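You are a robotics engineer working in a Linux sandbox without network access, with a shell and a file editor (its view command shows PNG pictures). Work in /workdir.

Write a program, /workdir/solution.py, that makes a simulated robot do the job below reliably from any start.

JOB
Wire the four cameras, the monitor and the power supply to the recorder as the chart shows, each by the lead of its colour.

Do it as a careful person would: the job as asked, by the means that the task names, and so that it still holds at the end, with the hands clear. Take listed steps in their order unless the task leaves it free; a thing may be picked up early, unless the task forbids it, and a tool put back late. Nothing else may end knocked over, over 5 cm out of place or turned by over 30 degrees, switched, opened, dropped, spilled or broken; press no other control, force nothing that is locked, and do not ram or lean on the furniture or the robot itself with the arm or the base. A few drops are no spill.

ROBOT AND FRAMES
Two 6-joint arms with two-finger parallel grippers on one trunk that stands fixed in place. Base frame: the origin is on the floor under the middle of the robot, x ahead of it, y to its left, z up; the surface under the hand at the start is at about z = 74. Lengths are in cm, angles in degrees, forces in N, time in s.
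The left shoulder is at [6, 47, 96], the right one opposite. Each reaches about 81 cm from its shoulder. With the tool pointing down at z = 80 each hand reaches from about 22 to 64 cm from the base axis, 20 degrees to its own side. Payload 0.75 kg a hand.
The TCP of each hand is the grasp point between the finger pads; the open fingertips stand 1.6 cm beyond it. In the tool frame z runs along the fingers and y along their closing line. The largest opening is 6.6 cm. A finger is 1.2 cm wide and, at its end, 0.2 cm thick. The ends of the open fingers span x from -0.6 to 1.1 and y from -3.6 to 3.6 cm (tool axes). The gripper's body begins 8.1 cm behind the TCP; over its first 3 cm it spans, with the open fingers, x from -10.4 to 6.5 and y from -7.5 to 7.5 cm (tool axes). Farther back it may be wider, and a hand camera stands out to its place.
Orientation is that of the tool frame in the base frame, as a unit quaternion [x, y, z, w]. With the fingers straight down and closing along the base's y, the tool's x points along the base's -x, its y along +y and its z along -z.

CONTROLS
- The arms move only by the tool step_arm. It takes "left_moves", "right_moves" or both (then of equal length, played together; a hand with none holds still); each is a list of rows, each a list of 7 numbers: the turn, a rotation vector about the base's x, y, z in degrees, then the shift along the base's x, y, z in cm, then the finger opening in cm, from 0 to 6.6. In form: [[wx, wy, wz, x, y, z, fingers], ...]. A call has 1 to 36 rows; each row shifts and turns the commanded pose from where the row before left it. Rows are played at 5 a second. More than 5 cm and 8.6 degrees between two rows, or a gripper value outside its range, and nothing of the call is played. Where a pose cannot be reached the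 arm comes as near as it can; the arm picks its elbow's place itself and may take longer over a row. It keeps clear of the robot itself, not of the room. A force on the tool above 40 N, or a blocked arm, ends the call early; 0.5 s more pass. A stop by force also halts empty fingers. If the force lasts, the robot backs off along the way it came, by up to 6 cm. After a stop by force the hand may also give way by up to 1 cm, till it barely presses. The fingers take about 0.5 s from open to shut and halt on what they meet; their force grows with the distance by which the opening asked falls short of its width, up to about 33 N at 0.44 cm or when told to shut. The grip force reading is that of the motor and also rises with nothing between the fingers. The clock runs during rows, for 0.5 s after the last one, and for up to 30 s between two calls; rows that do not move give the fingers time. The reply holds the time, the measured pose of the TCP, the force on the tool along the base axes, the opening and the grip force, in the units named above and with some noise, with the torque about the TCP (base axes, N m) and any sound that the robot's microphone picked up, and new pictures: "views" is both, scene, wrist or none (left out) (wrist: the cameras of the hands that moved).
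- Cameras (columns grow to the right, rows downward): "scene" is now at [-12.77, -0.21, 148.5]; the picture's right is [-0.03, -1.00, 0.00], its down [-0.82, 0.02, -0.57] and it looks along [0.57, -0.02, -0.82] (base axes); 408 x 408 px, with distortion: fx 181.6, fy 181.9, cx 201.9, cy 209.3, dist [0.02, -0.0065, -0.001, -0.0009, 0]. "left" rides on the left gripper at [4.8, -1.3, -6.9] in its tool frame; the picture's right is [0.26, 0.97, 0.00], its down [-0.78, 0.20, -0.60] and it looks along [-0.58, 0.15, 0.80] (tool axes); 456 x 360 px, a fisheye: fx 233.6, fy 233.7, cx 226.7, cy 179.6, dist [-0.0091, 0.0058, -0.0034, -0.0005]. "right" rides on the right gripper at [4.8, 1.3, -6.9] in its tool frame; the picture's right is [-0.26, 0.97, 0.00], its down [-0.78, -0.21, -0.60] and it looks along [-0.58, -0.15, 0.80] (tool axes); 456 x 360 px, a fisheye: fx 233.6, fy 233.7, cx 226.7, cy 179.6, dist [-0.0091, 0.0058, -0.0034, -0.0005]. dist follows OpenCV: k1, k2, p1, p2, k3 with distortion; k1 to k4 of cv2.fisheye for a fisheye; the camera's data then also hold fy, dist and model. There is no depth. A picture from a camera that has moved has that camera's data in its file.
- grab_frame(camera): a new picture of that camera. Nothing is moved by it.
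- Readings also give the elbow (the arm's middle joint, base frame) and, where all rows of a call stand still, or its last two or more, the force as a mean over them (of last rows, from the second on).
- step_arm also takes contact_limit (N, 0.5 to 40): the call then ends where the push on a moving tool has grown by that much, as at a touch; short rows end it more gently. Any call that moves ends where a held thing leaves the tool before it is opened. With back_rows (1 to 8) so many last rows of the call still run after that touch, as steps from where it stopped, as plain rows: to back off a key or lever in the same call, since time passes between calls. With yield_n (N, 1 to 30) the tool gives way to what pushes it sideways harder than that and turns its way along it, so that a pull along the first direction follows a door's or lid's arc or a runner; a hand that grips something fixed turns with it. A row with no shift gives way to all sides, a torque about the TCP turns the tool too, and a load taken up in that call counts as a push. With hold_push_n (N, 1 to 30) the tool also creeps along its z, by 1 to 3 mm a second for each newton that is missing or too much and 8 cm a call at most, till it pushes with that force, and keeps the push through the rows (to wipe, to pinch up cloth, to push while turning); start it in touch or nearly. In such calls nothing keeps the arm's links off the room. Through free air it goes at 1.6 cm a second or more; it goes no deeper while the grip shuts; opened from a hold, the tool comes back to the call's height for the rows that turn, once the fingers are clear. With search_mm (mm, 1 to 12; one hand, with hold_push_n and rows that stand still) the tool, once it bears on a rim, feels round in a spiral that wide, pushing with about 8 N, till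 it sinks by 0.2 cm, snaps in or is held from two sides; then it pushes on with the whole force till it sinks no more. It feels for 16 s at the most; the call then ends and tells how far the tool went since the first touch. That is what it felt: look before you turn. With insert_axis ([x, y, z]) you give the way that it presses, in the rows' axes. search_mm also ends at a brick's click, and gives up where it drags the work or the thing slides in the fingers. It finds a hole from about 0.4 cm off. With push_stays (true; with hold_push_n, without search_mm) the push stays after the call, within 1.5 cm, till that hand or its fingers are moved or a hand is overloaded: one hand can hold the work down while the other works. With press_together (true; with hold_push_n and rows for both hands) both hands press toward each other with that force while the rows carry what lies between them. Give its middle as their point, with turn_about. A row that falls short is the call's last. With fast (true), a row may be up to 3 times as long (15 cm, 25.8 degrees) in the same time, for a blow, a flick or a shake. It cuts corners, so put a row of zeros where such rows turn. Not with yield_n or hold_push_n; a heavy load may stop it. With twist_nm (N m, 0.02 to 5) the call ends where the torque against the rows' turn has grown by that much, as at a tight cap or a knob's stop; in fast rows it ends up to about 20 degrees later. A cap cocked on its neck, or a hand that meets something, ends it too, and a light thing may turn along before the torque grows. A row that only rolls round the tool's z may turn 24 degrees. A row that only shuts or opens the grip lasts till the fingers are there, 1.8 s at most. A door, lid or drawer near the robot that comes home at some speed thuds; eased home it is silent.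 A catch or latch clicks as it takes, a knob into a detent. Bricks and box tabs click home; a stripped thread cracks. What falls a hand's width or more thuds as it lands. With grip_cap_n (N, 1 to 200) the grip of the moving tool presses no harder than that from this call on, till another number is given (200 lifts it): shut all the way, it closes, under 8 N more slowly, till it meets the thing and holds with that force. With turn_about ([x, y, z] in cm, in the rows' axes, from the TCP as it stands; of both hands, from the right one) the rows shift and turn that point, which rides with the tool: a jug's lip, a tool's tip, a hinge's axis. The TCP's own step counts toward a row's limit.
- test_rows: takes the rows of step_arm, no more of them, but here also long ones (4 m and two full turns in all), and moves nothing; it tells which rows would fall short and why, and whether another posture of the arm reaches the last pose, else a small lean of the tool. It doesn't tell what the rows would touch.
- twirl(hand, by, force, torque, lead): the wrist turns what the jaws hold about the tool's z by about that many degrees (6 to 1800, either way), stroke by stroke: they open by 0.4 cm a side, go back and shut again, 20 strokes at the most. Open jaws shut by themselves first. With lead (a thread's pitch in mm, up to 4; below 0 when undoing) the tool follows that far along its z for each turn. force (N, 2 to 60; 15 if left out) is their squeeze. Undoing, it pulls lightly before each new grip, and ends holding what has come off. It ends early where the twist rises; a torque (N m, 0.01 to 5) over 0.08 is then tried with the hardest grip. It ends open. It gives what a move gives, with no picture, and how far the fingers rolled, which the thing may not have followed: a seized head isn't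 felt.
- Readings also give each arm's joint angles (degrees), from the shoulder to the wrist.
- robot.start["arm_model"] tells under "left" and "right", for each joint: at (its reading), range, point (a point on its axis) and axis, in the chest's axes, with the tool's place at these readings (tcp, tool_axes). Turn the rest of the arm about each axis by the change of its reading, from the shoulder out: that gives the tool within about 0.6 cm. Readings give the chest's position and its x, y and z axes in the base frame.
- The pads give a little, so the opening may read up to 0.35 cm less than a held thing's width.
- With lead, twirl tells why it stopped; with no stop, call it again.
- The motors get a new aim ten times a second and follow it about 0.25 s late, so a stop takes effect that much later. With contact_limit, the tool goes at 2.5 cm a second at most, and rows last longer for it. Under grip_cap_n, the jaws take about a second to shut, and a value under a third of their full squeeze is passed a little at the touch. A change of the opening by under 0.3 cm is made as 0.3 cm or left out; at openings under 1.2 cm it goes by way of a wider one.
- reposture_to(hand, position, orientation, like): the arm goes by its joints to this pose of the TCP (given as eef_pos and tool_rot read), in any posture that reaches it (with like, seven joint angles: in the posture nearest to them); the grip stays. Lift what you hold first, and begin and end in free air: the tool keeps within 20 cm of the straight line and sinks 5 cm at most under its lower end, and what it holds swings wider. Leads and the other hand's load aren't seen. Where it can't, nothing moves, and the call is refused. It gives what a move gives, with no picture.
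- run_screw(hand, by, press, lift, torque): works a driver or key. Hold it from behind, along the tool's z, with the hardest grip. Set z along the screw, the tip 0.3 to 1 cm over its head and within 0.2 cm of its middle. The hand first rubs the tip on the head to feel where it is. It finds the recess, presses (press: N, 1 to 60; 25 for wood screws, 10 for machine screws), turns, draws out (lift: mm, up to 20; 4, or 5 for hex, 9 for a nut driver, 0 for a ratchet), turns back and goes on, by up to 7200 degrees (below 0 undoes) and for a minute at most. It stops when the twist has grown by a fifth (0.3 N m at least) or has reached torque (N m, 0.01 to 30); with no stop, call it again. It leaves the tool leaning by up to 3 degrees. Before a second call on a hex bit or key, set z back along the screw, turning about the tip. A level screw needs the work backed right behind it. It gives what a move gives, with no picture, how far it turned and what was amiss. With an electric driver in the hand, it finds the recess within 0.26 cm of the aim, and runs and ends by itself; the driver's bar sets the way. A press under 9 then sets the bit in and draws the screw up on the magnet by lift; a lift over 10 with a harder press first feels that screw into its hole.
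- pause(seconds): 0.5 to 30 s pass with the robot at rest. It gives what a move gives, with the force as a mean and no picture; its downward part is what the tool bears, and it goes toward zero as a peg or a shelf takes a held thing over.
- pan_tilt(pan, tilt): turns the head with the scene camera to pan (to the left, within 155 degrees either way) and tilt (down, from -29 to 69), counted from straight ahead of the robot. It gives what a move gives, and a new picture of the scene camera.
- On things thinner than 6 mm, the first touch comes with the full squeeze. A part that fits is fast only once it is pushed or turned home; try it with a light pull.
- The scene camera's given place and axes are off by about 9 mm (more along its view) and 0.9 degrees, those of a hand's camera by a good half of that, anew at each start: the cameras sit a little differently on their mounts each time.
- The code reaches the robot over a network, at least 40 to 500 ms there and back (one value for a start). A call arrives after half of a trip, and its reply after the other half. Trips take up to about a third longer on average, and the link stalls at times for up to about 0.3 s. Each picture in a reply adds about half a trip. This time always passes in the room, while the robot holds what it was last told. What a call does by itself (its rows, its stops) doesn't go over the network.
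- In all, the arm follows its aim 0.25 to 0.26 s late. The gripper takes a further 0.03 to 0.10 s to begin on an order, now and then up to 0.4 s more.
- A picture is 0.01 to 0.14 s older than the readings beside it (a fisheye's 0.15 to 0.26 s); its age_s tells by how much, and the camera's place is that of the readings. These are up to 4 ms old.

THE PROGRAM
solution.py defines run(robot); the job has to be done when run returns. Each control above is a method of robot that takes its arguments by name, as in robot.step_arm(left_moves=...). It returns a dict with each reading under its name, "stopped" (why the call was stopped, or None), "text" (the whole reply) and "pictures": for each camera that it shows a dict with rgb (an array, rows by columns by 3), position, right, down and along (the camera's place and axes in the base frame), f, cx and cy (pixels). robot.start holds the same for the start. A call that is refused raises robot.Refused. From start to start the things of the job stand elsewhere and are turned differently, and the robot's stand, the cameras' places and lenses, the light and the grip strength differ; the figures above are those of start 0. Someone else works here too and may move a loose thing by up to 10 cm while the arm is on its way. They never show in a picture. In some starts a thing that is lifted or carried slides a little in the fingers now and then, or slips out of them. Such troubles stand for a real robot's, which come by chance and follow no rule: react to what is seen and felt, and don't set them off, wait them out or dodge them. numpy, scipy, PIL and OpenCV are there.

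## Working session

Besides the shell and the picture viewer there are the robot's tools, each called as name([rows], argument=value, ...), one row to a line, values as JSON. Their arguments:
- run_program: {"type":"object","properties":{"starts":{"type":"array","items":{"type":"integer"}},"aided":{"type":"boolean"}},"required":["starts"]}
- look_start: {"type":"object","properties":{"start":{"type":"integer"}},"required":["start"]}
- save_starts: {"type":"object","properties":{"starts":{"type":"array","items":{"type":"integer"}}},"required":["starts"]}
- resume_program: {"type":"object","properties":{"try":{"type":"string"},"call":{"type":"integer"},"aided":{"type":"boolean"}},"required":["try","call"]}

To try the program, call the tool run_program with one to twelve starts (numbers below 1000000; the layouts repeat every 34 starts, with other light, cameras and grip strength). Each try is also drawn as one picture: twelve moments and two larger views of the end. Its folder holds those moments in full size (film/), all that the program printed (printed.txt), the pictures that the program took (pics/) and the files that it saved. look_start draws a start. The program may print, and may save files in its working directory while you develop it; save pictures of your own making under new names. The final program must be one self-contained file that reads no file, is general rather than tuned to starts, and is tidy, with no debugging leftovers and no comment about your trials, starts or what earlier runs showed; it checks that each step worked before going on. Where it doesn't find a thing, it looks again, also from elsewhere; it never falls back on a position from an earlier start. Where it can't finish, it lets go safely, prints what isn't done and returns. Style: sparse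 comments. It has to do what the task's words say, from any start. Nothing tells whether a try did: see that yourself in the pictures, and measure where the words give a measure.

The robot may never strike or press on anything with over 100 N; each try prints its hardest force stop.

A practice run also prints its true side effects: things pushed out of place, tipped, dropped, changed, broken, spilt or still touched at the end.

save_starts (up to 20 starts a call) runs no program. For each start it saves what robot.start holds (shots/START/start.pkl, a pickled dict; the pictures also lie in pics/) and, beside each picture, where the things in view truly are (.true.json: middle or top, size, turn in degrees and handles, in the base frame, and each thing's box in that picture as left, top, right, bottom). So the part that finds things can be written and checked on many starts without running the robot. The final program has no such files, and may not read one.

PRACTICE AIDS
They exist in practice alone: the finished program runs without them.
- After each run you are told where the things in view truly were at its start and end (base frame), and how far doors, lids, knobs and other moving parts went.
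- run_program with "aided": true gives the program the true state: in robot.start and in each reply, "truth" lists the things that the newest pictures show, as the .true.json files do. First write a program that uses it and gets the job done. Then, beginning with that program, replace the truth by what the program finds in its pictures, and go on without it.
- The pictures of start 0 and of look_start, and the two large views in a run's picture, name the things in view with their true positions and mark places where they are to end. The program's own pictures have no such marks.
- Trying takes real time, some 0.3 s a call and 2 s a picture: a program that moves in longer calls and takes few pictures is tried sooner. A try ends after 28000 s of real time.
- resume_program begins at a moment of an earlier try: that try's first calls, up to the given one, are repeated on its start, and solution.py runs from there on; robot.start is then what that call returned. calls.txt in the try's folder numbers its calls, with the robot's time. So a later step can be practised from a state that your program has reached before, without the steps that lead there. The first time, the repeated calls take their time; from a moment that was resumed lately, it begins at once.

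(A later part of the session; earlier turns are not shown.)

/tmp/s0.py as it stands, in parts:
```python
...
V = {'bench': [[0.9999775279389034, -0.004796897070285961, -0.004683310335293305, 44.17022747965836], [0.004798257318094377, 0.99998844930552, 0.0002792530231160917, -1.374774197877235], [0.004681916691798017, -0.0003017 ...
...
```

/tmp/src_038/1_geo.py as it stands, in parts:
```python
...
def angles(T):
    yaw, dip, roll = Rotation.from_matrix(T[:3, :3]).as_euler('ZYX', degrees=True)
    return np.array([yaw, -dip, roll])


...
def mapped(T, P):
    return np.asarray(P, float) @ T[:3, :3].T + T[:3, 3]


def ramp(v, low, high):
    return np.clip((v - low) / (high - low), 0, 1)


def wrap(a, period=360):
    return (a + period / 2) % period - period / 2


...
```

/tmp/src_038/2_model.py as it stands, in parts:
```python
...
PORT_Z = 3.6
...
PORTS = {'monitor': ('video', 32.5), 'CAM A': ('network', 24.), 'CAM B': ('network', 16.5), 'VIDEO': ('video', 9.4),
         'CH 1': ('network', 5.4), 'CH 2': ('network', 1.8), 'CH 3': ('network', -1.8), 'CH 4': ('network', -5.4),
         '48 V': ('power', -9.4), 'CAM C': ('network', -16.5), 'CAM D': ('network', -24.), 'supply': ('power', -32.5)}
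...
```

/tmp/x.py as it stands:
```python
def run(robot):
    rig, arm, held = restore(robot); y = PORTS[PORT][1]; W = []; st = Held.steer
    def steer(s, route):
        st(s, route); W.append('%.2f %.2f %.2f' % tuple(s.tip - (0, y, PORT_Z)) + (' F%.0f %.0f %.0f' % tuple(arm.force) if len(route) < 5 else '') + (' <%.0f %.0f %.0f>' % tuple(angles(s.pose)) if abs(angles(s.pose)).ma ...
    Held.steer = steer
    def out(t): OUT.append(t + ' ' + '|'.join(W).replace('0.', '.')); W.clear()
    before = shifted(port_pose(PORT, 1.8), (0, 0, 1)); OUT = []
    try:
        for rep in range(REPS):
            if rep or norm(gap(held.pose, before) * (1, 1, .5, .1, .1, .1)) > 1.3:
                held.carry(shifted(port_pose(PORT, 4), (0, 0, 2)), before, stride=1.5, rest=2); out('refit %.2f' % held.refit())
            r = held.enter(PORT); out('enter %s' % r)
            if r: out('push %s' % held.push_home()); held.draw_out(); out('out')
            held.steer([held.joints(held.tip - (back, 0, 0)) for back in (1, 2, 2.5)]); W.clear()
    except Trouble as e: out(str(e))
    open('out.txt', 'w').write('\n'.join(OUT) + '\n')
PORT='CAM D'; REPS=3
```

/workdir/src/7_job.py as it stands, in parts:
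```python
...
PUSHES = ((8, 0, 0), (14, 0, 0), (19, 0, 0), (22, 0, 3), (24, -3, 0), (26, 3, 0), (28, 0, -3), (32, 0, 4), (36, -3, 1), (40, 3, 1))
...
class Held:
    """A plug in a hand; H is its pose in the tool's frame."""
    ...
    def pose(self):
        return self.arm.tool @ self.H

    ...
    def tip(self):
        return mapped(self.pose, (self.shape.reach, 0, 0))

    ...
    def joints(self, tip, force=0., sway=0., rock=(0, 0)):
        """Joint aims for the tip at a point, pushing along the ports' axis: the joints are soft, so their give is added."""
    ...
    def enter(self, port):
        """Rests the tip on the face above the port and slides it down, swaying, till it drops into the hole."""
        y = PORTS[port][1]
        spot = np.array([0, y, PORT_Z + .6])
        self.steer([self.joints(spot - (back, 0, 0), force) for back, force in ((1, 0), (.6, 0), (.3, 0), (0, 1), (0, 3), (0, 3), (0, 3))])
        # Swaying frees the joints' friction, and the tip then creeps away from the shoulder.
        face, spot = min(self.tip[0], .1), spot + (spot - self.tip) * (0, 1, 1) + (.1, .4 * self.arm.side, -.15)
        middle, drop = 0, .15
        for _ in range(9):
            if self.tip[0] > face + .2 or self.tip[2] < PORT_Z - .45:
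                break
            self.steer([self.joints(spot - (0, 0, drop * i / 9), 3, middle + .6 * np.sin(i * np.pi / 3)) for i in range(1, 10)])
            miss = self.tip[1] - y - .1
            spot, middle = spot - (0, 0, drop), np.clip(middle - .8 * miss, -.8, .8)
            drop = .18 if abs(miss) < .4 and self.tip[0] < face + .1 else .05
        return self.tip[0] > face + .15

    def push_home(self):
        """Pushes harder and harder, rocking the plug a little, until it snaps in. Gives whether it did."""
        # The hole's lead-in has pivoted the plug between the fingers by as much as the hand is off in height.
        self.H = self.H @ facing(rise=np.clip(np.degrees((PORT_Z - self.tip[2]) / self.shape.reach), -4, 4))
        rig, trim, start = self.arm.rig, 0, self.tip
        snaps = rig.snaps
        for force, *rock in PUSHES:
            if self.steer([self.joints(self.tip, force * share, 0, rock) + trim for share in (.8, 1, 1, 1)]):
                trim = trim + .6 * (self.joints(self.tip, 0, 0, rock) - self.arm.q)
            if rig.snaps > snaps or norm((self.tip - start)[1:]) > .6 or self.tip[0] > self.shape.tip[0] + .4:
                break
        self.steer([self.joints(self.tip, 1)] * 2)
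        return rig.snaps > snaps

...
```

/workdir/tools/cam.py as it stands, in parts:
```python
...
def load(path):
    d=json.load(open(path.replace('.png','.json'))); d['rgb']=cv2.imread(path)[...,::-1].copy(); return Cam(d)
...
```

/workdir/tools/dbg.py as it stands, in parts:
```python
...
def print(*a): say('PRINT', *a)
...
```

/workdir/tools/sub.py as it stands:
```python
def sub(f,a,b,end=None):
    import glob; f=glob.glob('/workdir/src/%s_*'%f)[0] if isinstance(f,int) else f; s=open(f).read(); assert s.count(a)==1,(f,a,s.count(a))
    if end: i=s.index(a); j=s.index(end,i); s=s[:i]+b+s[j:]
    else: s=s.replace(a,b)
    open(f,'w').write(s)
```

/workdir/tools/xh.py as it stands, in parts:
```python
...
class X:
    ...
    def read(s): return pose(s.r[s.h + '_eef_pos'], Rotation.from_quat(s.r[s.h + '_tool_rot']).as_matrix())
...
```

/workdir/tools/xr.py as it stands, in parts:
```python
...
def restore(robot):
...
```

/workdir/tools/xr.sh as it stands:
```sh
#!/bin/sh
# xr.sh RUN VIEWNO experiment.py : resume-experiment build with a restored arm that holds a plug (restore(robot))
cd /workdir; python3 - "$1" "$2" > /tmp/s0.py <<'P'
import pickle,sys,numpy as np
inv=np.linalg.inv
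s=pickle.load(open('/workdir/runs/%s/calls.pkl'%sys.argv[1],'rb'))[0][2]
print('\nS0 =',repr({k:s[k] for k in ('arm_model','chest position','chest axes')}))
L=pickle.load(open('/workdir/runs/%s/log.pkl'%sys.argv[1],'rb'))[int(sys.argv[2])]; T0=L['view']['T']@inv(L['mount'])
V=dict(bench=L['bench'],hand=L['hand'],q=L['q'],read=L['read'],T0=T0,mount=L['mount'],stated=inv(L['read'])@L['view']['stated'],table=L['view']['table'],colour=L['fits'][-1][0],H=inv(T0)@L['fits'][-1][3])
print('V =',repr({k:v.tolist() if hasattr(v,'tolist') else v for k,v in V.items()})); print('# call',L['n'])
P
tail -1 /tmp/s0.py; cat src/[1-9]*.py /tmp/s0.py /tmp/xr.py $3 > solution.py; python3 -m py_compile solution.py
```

```bash
cd /workdir && python3 - <<'EOF'
import pickle,numpy as np,collections
rows=pickle.load(open('/tmp/rows.pkl','rb')); D=collections.defaultdict(list)
for r in rows:
    if r['col']=='black': D[r['run']].append('%s p%d %s%d'%(r['port'][0],r['pitch'],'' if r['ok'] else 'F',r['k']))
for k,v in D.items(): print(k[2:].replace('_start',':'),', '.join(v),end=' || ')
print()
C=pickle.load(open('runs/040_start9/calls.pkl','rb'))
for n in range(92,108):
    nm,kw,r=C[n]; print(n,np.round(r['right_eef_pos'],2),np.round(r['right_wrist_force']),np.round(r['right_torque'],1),np.round(np.delete(r['right_joint angles'],2),1),(r['stopped'] or '')[:20])
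EOF
cat /tmp/xr.py
```

```text
7:0 s p12 8, 4 p20 3 || 7:10 s p12 8, 4 p20 3 || 7:13 s p20 9, 4 p35 3 || 7:20 s p12 F10, s p12 3, 4 p20 4 || 7:21 s p12 3, 4 p35 3 || 7:24 s p12 F2, s p12 8, 4 p20 2 || 7:27 s p12 8, 4 p20 9 || 7:3 s p12 F10, s p20 3, 4 p28 3 || 7:31 s p20 3, 4 p28 F10, 4 p20 2 || 7:4 s p12 7, 4 p28 4 || 7:6 4 p20 2, s p12 F8, s p35 4 || 7:7 s p12 8, 4 p20 2 || 8:0 s p12 8, 4 p20 F2, 4 p28 8 || 8:1 s p12 F4, s p12 F8, s p12 1, 4 p20 1, 4 p20 F8, 4 p20 2 || 8:11 s p12 F4, s p12 F7, s p20 7, 4 p20 3 || 8:12 s p12 8, 4 p28 3 || 8:14 s p12 2, 4 p28 4 || 8:2 s p12 8, 4 p20 3, s p12 F4, s p12 2 || 8:31 s p12 8, 4 p35 3 || 8:4 s p12 7, 4 p20 3 || 8:5 s p12 5, 4 p28 2 || 8:6 s p12 F8, s p12 F3, s p35 6, 4 p20 3 || 8:8 s p12 2, 4 p20 7 || 8:9 s p12 F5, s p12 F8, s p12 F2, s p35 5, 4 p20 2 || 0:15 s p12 8, 4 p20 1 || 0:16 s p12 8, 4 p20 6 || 0:17 s p20 2, 4 p35 3 || 0:18 s p12 4, 4 p28 5, s p12 3 || 0:19 s p12 F10, s p12 7, 4 p28 8 || 0:22 s p12 8, 4 p20 3 || 0:23 s p12 F7, s p20 7, 4 p28 7 || 0:25 s p12 F8, s p12 3, 4 p20 6 || 0:26 s p12 2, 4 p20 2 || 0:28 s p12 2, 4 p20 2 || 0:31 s p28 7, 4 p35 3 || 0:9 s p12 F10, s p12 F10, s p12 F10, s p35 4, 4 p20 3 || 
92 [ 42.47 -38.61  78.99] [-10.  -1.   4.] [-0.2  0.5 -0.1] [ 16.3  18.6 125.1 -15.5  24.3  25.7] 
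93 [ 42.58 -38.7   78.83] [-14.  -0.   2.] [ 0.1 -0.1  0.1] [ 15.9  18.9 125.1 -14.5  23.7  23.7] 
94 [ 42.67 -38.73  78.74] [-11.   1.   0.] [0.1 0.2 0.1] [ 15.7  19.1 125.  -14.4  23.4  23.5] 
95 [ 42.92 -38.55  78.42] [-15.  -0.   9.] [-0.2  0.3 -0.1] [ 16.7  19.1 127.4 -24.   18.   34.8] 
96 [ 43.01 -38.58  78.28] [-30.  -3.  10.] [-0.4  0.4 -0. ] [ 16.6  19.4 127.5 -24.5  17.2  35.1] 
97 [ 43.04 -38.55  78.2 ] [-1.  1.  5.] [ 0.  -0.  -0.1] [ 16.5  19.5 127.5 -24.7  17.   35.1] stopped in row 4 (ri
98 [ 43.16 -38.52  78.04] [-27.  -0.   8.] [-0.4  0.7 -0.3] [ 16.9  19.5 129.7 -38.3  12.6  48.9] 
99 [ 43.12 -38.53  78.16] [-1.  0.  5.] [-0.   0.  -0.1] [ 17.1  19.7 127.4 -28.3  17.3  40.4] stopped in row 4 (ri
100 [ 43.14 -38.6   78.05] [-36.  -2.   7.] [-0.3  0.9 -0.2] [ 15.4  19.7 127.5 -18.7  15.7  25.8] 
101 [ 43.15 -38.61  78.1 ] [1. 0. 7.] [-0.1  0.3 -0.2] [ 15.6  19.9 126.5 -18.   17.9  26.3] stopped in row 3 (ri
102 [ 43.91 -38.5   78.13] [-33.  -2.   5.] [-0.6  0.7 -0.4] [ 17.   19.9 129.6 -48.5  11.4  58.4] 
103 [ 43.84 -38.52  78.15] [-1.  2.  7.] [-0.2  0.2 -0.2] [ 16.8  20.1 127.5 -33.5  15.   44.1] stopped in row 3 (ri
104 [ 43.8  -38.55  78.1 ] [-2.  0.  6.] [ 0.1  0.  -0.1] [ 15.5  20.1 127.4 -23.5  14.1  31. ] stopped in row 4 (ri
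105 [ 43.76 -38.55  78.23] [-3. -3. -3.] [ 0.2 -0.   0.2] [ 16.2  20.3 125.9 -23.5  17.6  32.1] 
106 [ 42.72 -38.55  77.79] [-2. -0. -4.] [-0.2  0.2 -0.1] [ 16.7  20.2 127.1 -23.   18.1  32.7] 
107 [ 41.52 -38.66  77.06] [-2.  1. -5.] [-0.2  0.2 -0.1] [ 17.1  20.2 129.7 -26.8  15.9  36.9] 


import pickle
np.set_printoptions(precision=2, suppress=True, linewidth=190)
def restore(robot):
    rig = Rig.__new__(Rig); rig.robot, rig.time, rig.snaps = robot, 0, 0
    c = rig.calibration = Calibration(S0, np.array(V['bench'])); h = V['hand']; ch = c.chains[h]
    q, read, T0 = np.array(V['q']), np.array(V['read']), np.array(V['T0'])
    off = ch.solve(c.first_guess @ T0 @ inv(inv(ch.forward(q)) @ read), q) - q
    c.state[6:] = np.r_[off, off]; c.cov = c.cov * .01
    rig.arms = [Arm(rig, n) for n in HANDS]; arm = rig.arms[HANDS.index(h)]
    arm.mount, arm.stated_mount, arm.table, arm.grip = np.array(V['mount']), np.array(V['stated']), np.array(V['table']), 0
    held = Held(arm, V['colour'], arm.tool @ np.array(V['H'])); held.H = np.array(V['H'])
    return rig, arm, held
```

```bash
cd /workdir && cat > /tmp/xp.py <<'EOF'

def run(robot):
    rig, arm, held = restore(robot); y = PORTS[PORT][1]; OUT = []; B = inv(np.array(V['bench'])); st = Held.steer
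    def true():
        r = robot.grab_frame(camera=arm.name); c = [t for t in r['truth'] if V['colour'] in t['name'] and 'plug' in t['name']]
        t = min(c, key=lambda t: norm(mapped(B, t['centre']) - held.tip)); return 'T %s y%d r%d' % ((mapped(B, t['centre']) - (0, y, PORT_Z)).round(1), wrap(t['yaw'] + 90), t['tilt'] - 90)
    def out(t): OUT.append('%s %s <%.0f %.0f> F%s %s snaps %d' % (t, (held.tip - (0, y, PORT_Z)).round(2), *angles(held.pose)[:2], arm.force.round(), true(), rig.snaps))
    try:
        out('start'); r = held.enter(PORT); out('enter %s' % r)
        def steer(s, route):
            r = st(s, route); out('  push' + '! '[r]); return r
        Held.steer = steer
        out('home %s' % held.push_home())
    except Trouble as e: out(str(e))
    print('\n'.join(OUT))
EOF
(echo "PORT = 'supply'"; cat /tmp/xp.py) > /tmp/x.py; tools/xr.sh 040_start9 24 /tmp/x.py
```

```text
# call 91
```

resume_program(try="040_start9", call=91, aided=true)

```text
start 9: the simulator could not run this start; take another
```

```bash
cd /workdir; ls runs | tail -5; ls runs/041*
```

```text
040_start25
040_start26
040_start28
040_start31
040_start9
ls: cannot access 'runs/041*': No such file or directory
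```

resume_program(try="040_start9", call=91, aided=true)

```text
start 9: the program ran to its end; ended at 212 s after 25 calls; force stops 4, the hardest at 43 N; side effects: kit lead black b is still touched; picture: runs/042_start9/film.png
truly, at the start (base frame, cm): green network lead middle [20.7, -11.5, 74.3]; green network plug middle [21.4, 10.8, 74.6], turned -2.0 degrees; green network plug middle [20.1, -33.7, 74.6], turned 178.0 degrees; white video lead middle [29.5, 4.9, 74.3]; white video plug middle [34.4, 26.4, 74.6], turned -13.0 degrees; white video plug middle [25.8, -16.9, 74.6], turned 174.0 degrees; red network lead middle [26.0, -1.8, 74.3]; red network plug middle [28.6, 20.4, 74.6], turned -6.0 degrees; red network plug middle [23.5, -23.9, 74.6], turned 175.0 degrees; blue network lead middle [42.0, -5.5, 74.3]; blue network plug middle [42.0, 16.8, 74.6], turned 0.0 degrees; blue network plug middle [41.9, -27.7, 74.6], turned 180.0 degrees; black power lead middle [37.9, -14.4, 74.4]; black power plug middle [34.4, 7.4, 74.7], turned 11.0 degrees; black power plug middle [41.0, -36.2, 74.6], turned -173.0 degrees; yellow network lead middle [35.9, -3.6, 74.3]
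truly, at the end (base frame, cm): green network lead middle [20.7, -11.5, 74.3]; green network plug middle [21.4, 10.8, 74.6], turned -2.0 degrees; white video lead middle [29.5, 4.9, 74.3]; white video plug middle [34.4, 26.4, 74.6], turned -13.0 degrees; white video plug middle [25.8, -16.9, 74.6], turned 174.0 degrees; red network lead middle [26.0, -1.8, 74.3]; red network plug middle [28.6, 20.4, 74.6], turned -6.0 degrees; red network plug middle [23.5, -23.9, 74.6], turned 175.0 degrees; blue network lead middle [33.0, -19.8, 76.1]; blue network plug middle [43.7, -8.4, 77.8], turned -89.0 degrees; blue network plug middle [43.7, -30.5, 77.8], turned -91.0 degrees; black power lead middle [31.5, -25.5, 74.6]; black power plug middle [32.8, -4.9, 74.6], turned -21.0 degrees; black power plug middle [43.1, -39.0, 77.4], turned -90.0 degrees; yellow network lead middle [35.7, -3.7, 74.3]; yellow network plug middle [34.9, 18.6, 74.6], turned 4.0 degrees
start [-2.45 -0.27  0.57] <-0 -1> F[-7. -2.  3.] T [-4.9 -0.3  0.5] y1 r2 snaps 0
enter True [0.22 0.04 0.15] <1 0> F[-15.  -2.   3.] T [-2.3  0.   0.1] y2 r3 snaps 0
  push  [ 0.41  0.06 -0.14] <-1 -0> F[-16.   0.  10.] T [-2.2  0.1 -0.2] y0 r10 snaps 0
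  push  [ 0.52  0.05 -0.26] <-0 0> F[-26.  -2.  10.] T [-2.1  0.1 -0.3] y0 r14 snaps 0
  push! [ 0.51  0.06 -0.29] <0 0> F[-1.  1.  6.] T [-2.1  0.1 -0.3] y0 r14 snaps 0
  push  [ 0.64  0.06 -0.32] <1 3> F[-26.  -0.   8.] T [-2.1  0.1 -0.4] y0 r18 snaps 0
  push! [ 0.57  0.02 -0.34] <-1 1> F[1. 1. 6.] T [-2.1  0.1 -0.3] y0 r15 snaps 0
  push! [ 0.71  0.13 -0.36] <2 1> F[-2.  0.  7.] T [-2.1  0.  -0.4] y1 r16 snaps 0
  push! [ 0.67  0.08 -0.41] <1 -1> F[-0.  1.  7.] T [-2.1  0.  -0.3] y1 r15 snaps 0
  push  [ 1.5   0.08 -0.18] <-0 5> F[-32.  -2.   5.] T [-2.1  0.1 -0.4] y0 r17 snaps 0
  push  [ 1.4   0.1  -0.27] <1 0> F[-10.  -2.   0.] T [-2.2  0.1 -0.2] y0 r13 snaps 0
home False [ 1.4   0.1  -0.27] <1 0> F[-10.  -2.   0.] T [-2.2  0.1 -0.2] y0 r13 snaps 0
```

```bash
cd /workdir && python3 - <<'EOF'
exec(open('tools/sub.py').read())
sub(7, '''        rig, trim, start = self.arm.rig, 0, self.tip
        snaps = rig.snaps
        for force, *rock in PUSHES:
            if self.steer([self.joints(self.tip, force * share, 0, rock) + trim for share in (.8, 1, 1, 1)]):
                trim = trim + .6 * (self.joints(self.tip, 0, 0, rock) - self.arm.q)
''', '''        rig, trim, start = self.arm.rig, 0, self.tip
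        snaps, lift = rig.snaps, .4 * ramp(self.arm.q[2], 100, 120)
        for force, *rock in PUSHES:
            if self.steer([self.joints(self.tip + (0, 0, lift), force * share, 0, rock) + trim for share in (.8, 1, 1, 1)]):
                trim = trim + .6 * (self.joints(self.tip, 0, 0, rock) - self.arm.q)
            lift = np.clip(lift + 2 * (PORT_Z + .03 - self.tip[2]), -.6, 1.2)
''')
sub(7, '''        face, spot = min(self.tip[0], .1), spot''', '''        self.H = self.H @ pose((min(0, .05 - self.tip[0]), 0, 0))
        face, spot = self.tip[0], spot''')
EOF
grep -n -A12 "def enter" src/7_job.py; (echo "PORT = 'supply'"; cat /tmp/xp.py) > /tmp/x.py; tools/xr.sh 040_start9 24 /tmp/x.py
```

```text
81:    def enter(self, port):
82-        """Rests the tip on the face above the port and slides it down, swaying, till it drops into the hole."""
83-        y = PORTS[port][1]
84-        spot = np.array([0, y, PORT_Z + .6])
85-        self.steer([self.joints(spot - (back, 0, 0), force) for back, force in ((1, 0), (.6, 0), (.3, 0), (0, 1), (0, 3), (0, 3), (0, 3))])
86-        # Swaying frees the joints' friction, and the tip then creeps away from the shoulder.
87-        self.H = self.H @ pose((min(0, .05 - self.tip[0]), 0, 0))
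88-        face, spot = self.tip[0], spot + (spot - self.tip) * (0, 1, 1) + (.1, .4 * self.arm.side, -.15)
89-        middle, drop = 0, .15
90-        for _ in range(9):
91-            if self.tip[0] > face + .2 or self.tip[2] < PORT_Z - .45:
92-                break
93-            self.steer([self.joints(spot - (0, 0, drop * i / 9), 3, middle + .6 * np.sin(i * np.pi / 3)) for i in range(1, 10)])
# call 91
```

resume_program(try="040_start9", call=91, aided=true)

```text
start 9: the program ran to its end; ended at 210 s after 23 calls; force stops 1, the hardest at 40 N; side effects: kit lead black b is still touched; picture: runs/043_start9/film.png
truly, at the start (base frame, cm): green network lead middle [20.7, -11.5, 74.3]; green network plug middle [21.4, 10.8, 74.6], turned -2.0 degrees; green network plug middle [20.1, -33.7, 74.6], turned 178.0 degrees; white video lead middle [29.5, 4.9, 74.3]; white video plug middle [34.4, 26.4, 74.6], turned -13.0 degrees; white video plug middle [25.8, -16.9, 74.6], turned 174.0 degrees; red network lead middle [26.0, -1.8, 74.3]; red network plug middle [28.6, 20.4, 74.6], turned -6.0 degrees; red network plug middle [23.5, -23.9, 74.6], turned 175.0 degrees; blue network lead middle [42.0, -5.5, 74.3]; blue network plug middle [42.0, 16.8, 74.6], turned 0.0 degrees; blue network plug middle [41.9, -27.7, 74.6], turned 180.0 degrees; black power lead middle [37.9, -14.4, 74.4]; black power plug middle [34.4, 7.4, 74.7], turned 11.0 degrees; black power plug middle [41.0, -36.2, 74.6], turned -173.0 degrees; yellow network lead middle [35.9, -3.6, 74.3]
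truly, at the end (base frame, cm): green network lead middle [20.7, -11.5, 74.3]; green network plug middle [21.4, 10.8, 74.6], turned -2.0 degrees; white video lead middle [29.5, 4.9, 74.3]; white video plug middle [34.4, 26.4, 74.6], turned -13.0 degrees; white video plug middle [25.8, -16.9, 74.6], turned 174.0 degrees; red network lead middle [26.0, -1.8, 74.3]; red network plug middle [28.6, 20.4, 74.6], turned -6.0 degrees; red network plug middle [23.5, -23.9, 74.6], turned 175.0 degrees; blue network lead middle [33.0, -19.8, 76.1]; blue network plug middle [43.7, -8.4, 77.8], turned -89.0 degrees; blue network plug middle [43.7, -30.5, 77.8], turned -91.0 degrees; black power lead middle [31.7, -25.6, 75.2]; black power plug middle [32.7, -5.0, 74.6], turned -19.0 degrees; black power plug middle [43.5, -39.0, 77.8], turned -89.0 degrees; yellow network lead middle [35.7, -3.7, 74.3]; yellow network plug middle [34.9, 18.6, 74.6], turned 4.0 degrees
start [-2.45 -0.28  0.57] <-0 -1> F[-7. -1.  3.] T [-4.9 -0.3  0.5] y1 r2 snaps 0
enter True [0.21 0.03 0.18] <0 0> F[-10.  -0.   0.] T [-2.3  0.   0.1] y1 r3 snaps 0
  push  [ 0.33  0.05 -0.1 ] <-1 -1> F[-11.   1.   4.] T [-2.2  0.1 -0.1] y0 r8 snaps 0
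  push  [ 0.4   0.06 -0.11] <-0 -0> F[-20.  -0.   0.] T [-2.2  0.1 -0.1] y0 r9 snaps 0
  push  [ 0.43  0.05 -0.09] <0 0> F[-21.   0.  -8.] T [-2.1  0.1 -0.1] y1 r10 snaps 0
  push  [ 0.48  0.06 -0.1 ] <0 3> F[-18.   1.  -6.] T [-2.1  0.1 -0.2] y0 r12 snaps 0
  push  [0.53 0.02 0.08] <-2 1> F[-35.  -4.  -9.] T [-2.1  0.1 -0. ] y-1 r6 snaps 0
  push  [0.66 0.08 0.1 ] <3 0> F[-32.  -2.  -8.] T [-1.9  0.  -0. ] y3 r5 snaps 0
  push! [0.9  0.07 0.35] <-0 -2> F[0. 2. 3.] T [-1.8  0.1  0.3] y0 r-2 snaps 1
  push  [0.9  0.07 0.33] <0 -0> F[0. 2. 4.] T [-1.8  0.1  0.2] y1 r0 snaps 1
home True [0.9  0.07 0.33] <0 -0> F[0. 2. 4.] T [-1.8  0.1  0.2] y1 r0 snaps 1
```

```bash
cd /workdir; cat build.sh; wc -l src/*
```

```text
#!/bin/sh
cd /workdir; if [ "$1" = final ]; then cat src/[1-9]*.py > solution.py; else cat src/[1-9]*.py tools/dbg.py $1 > solution.py; fi; python3 -m py_compile solution.py
  227 src/1_geo.py
   68 src/2_model.py
  130 src/3_kin.py
  233 src/4_plug.py
  206 src/5_arm.py
  189 src/6_plan.py
  473 src/7_job.py
 1526 total
```

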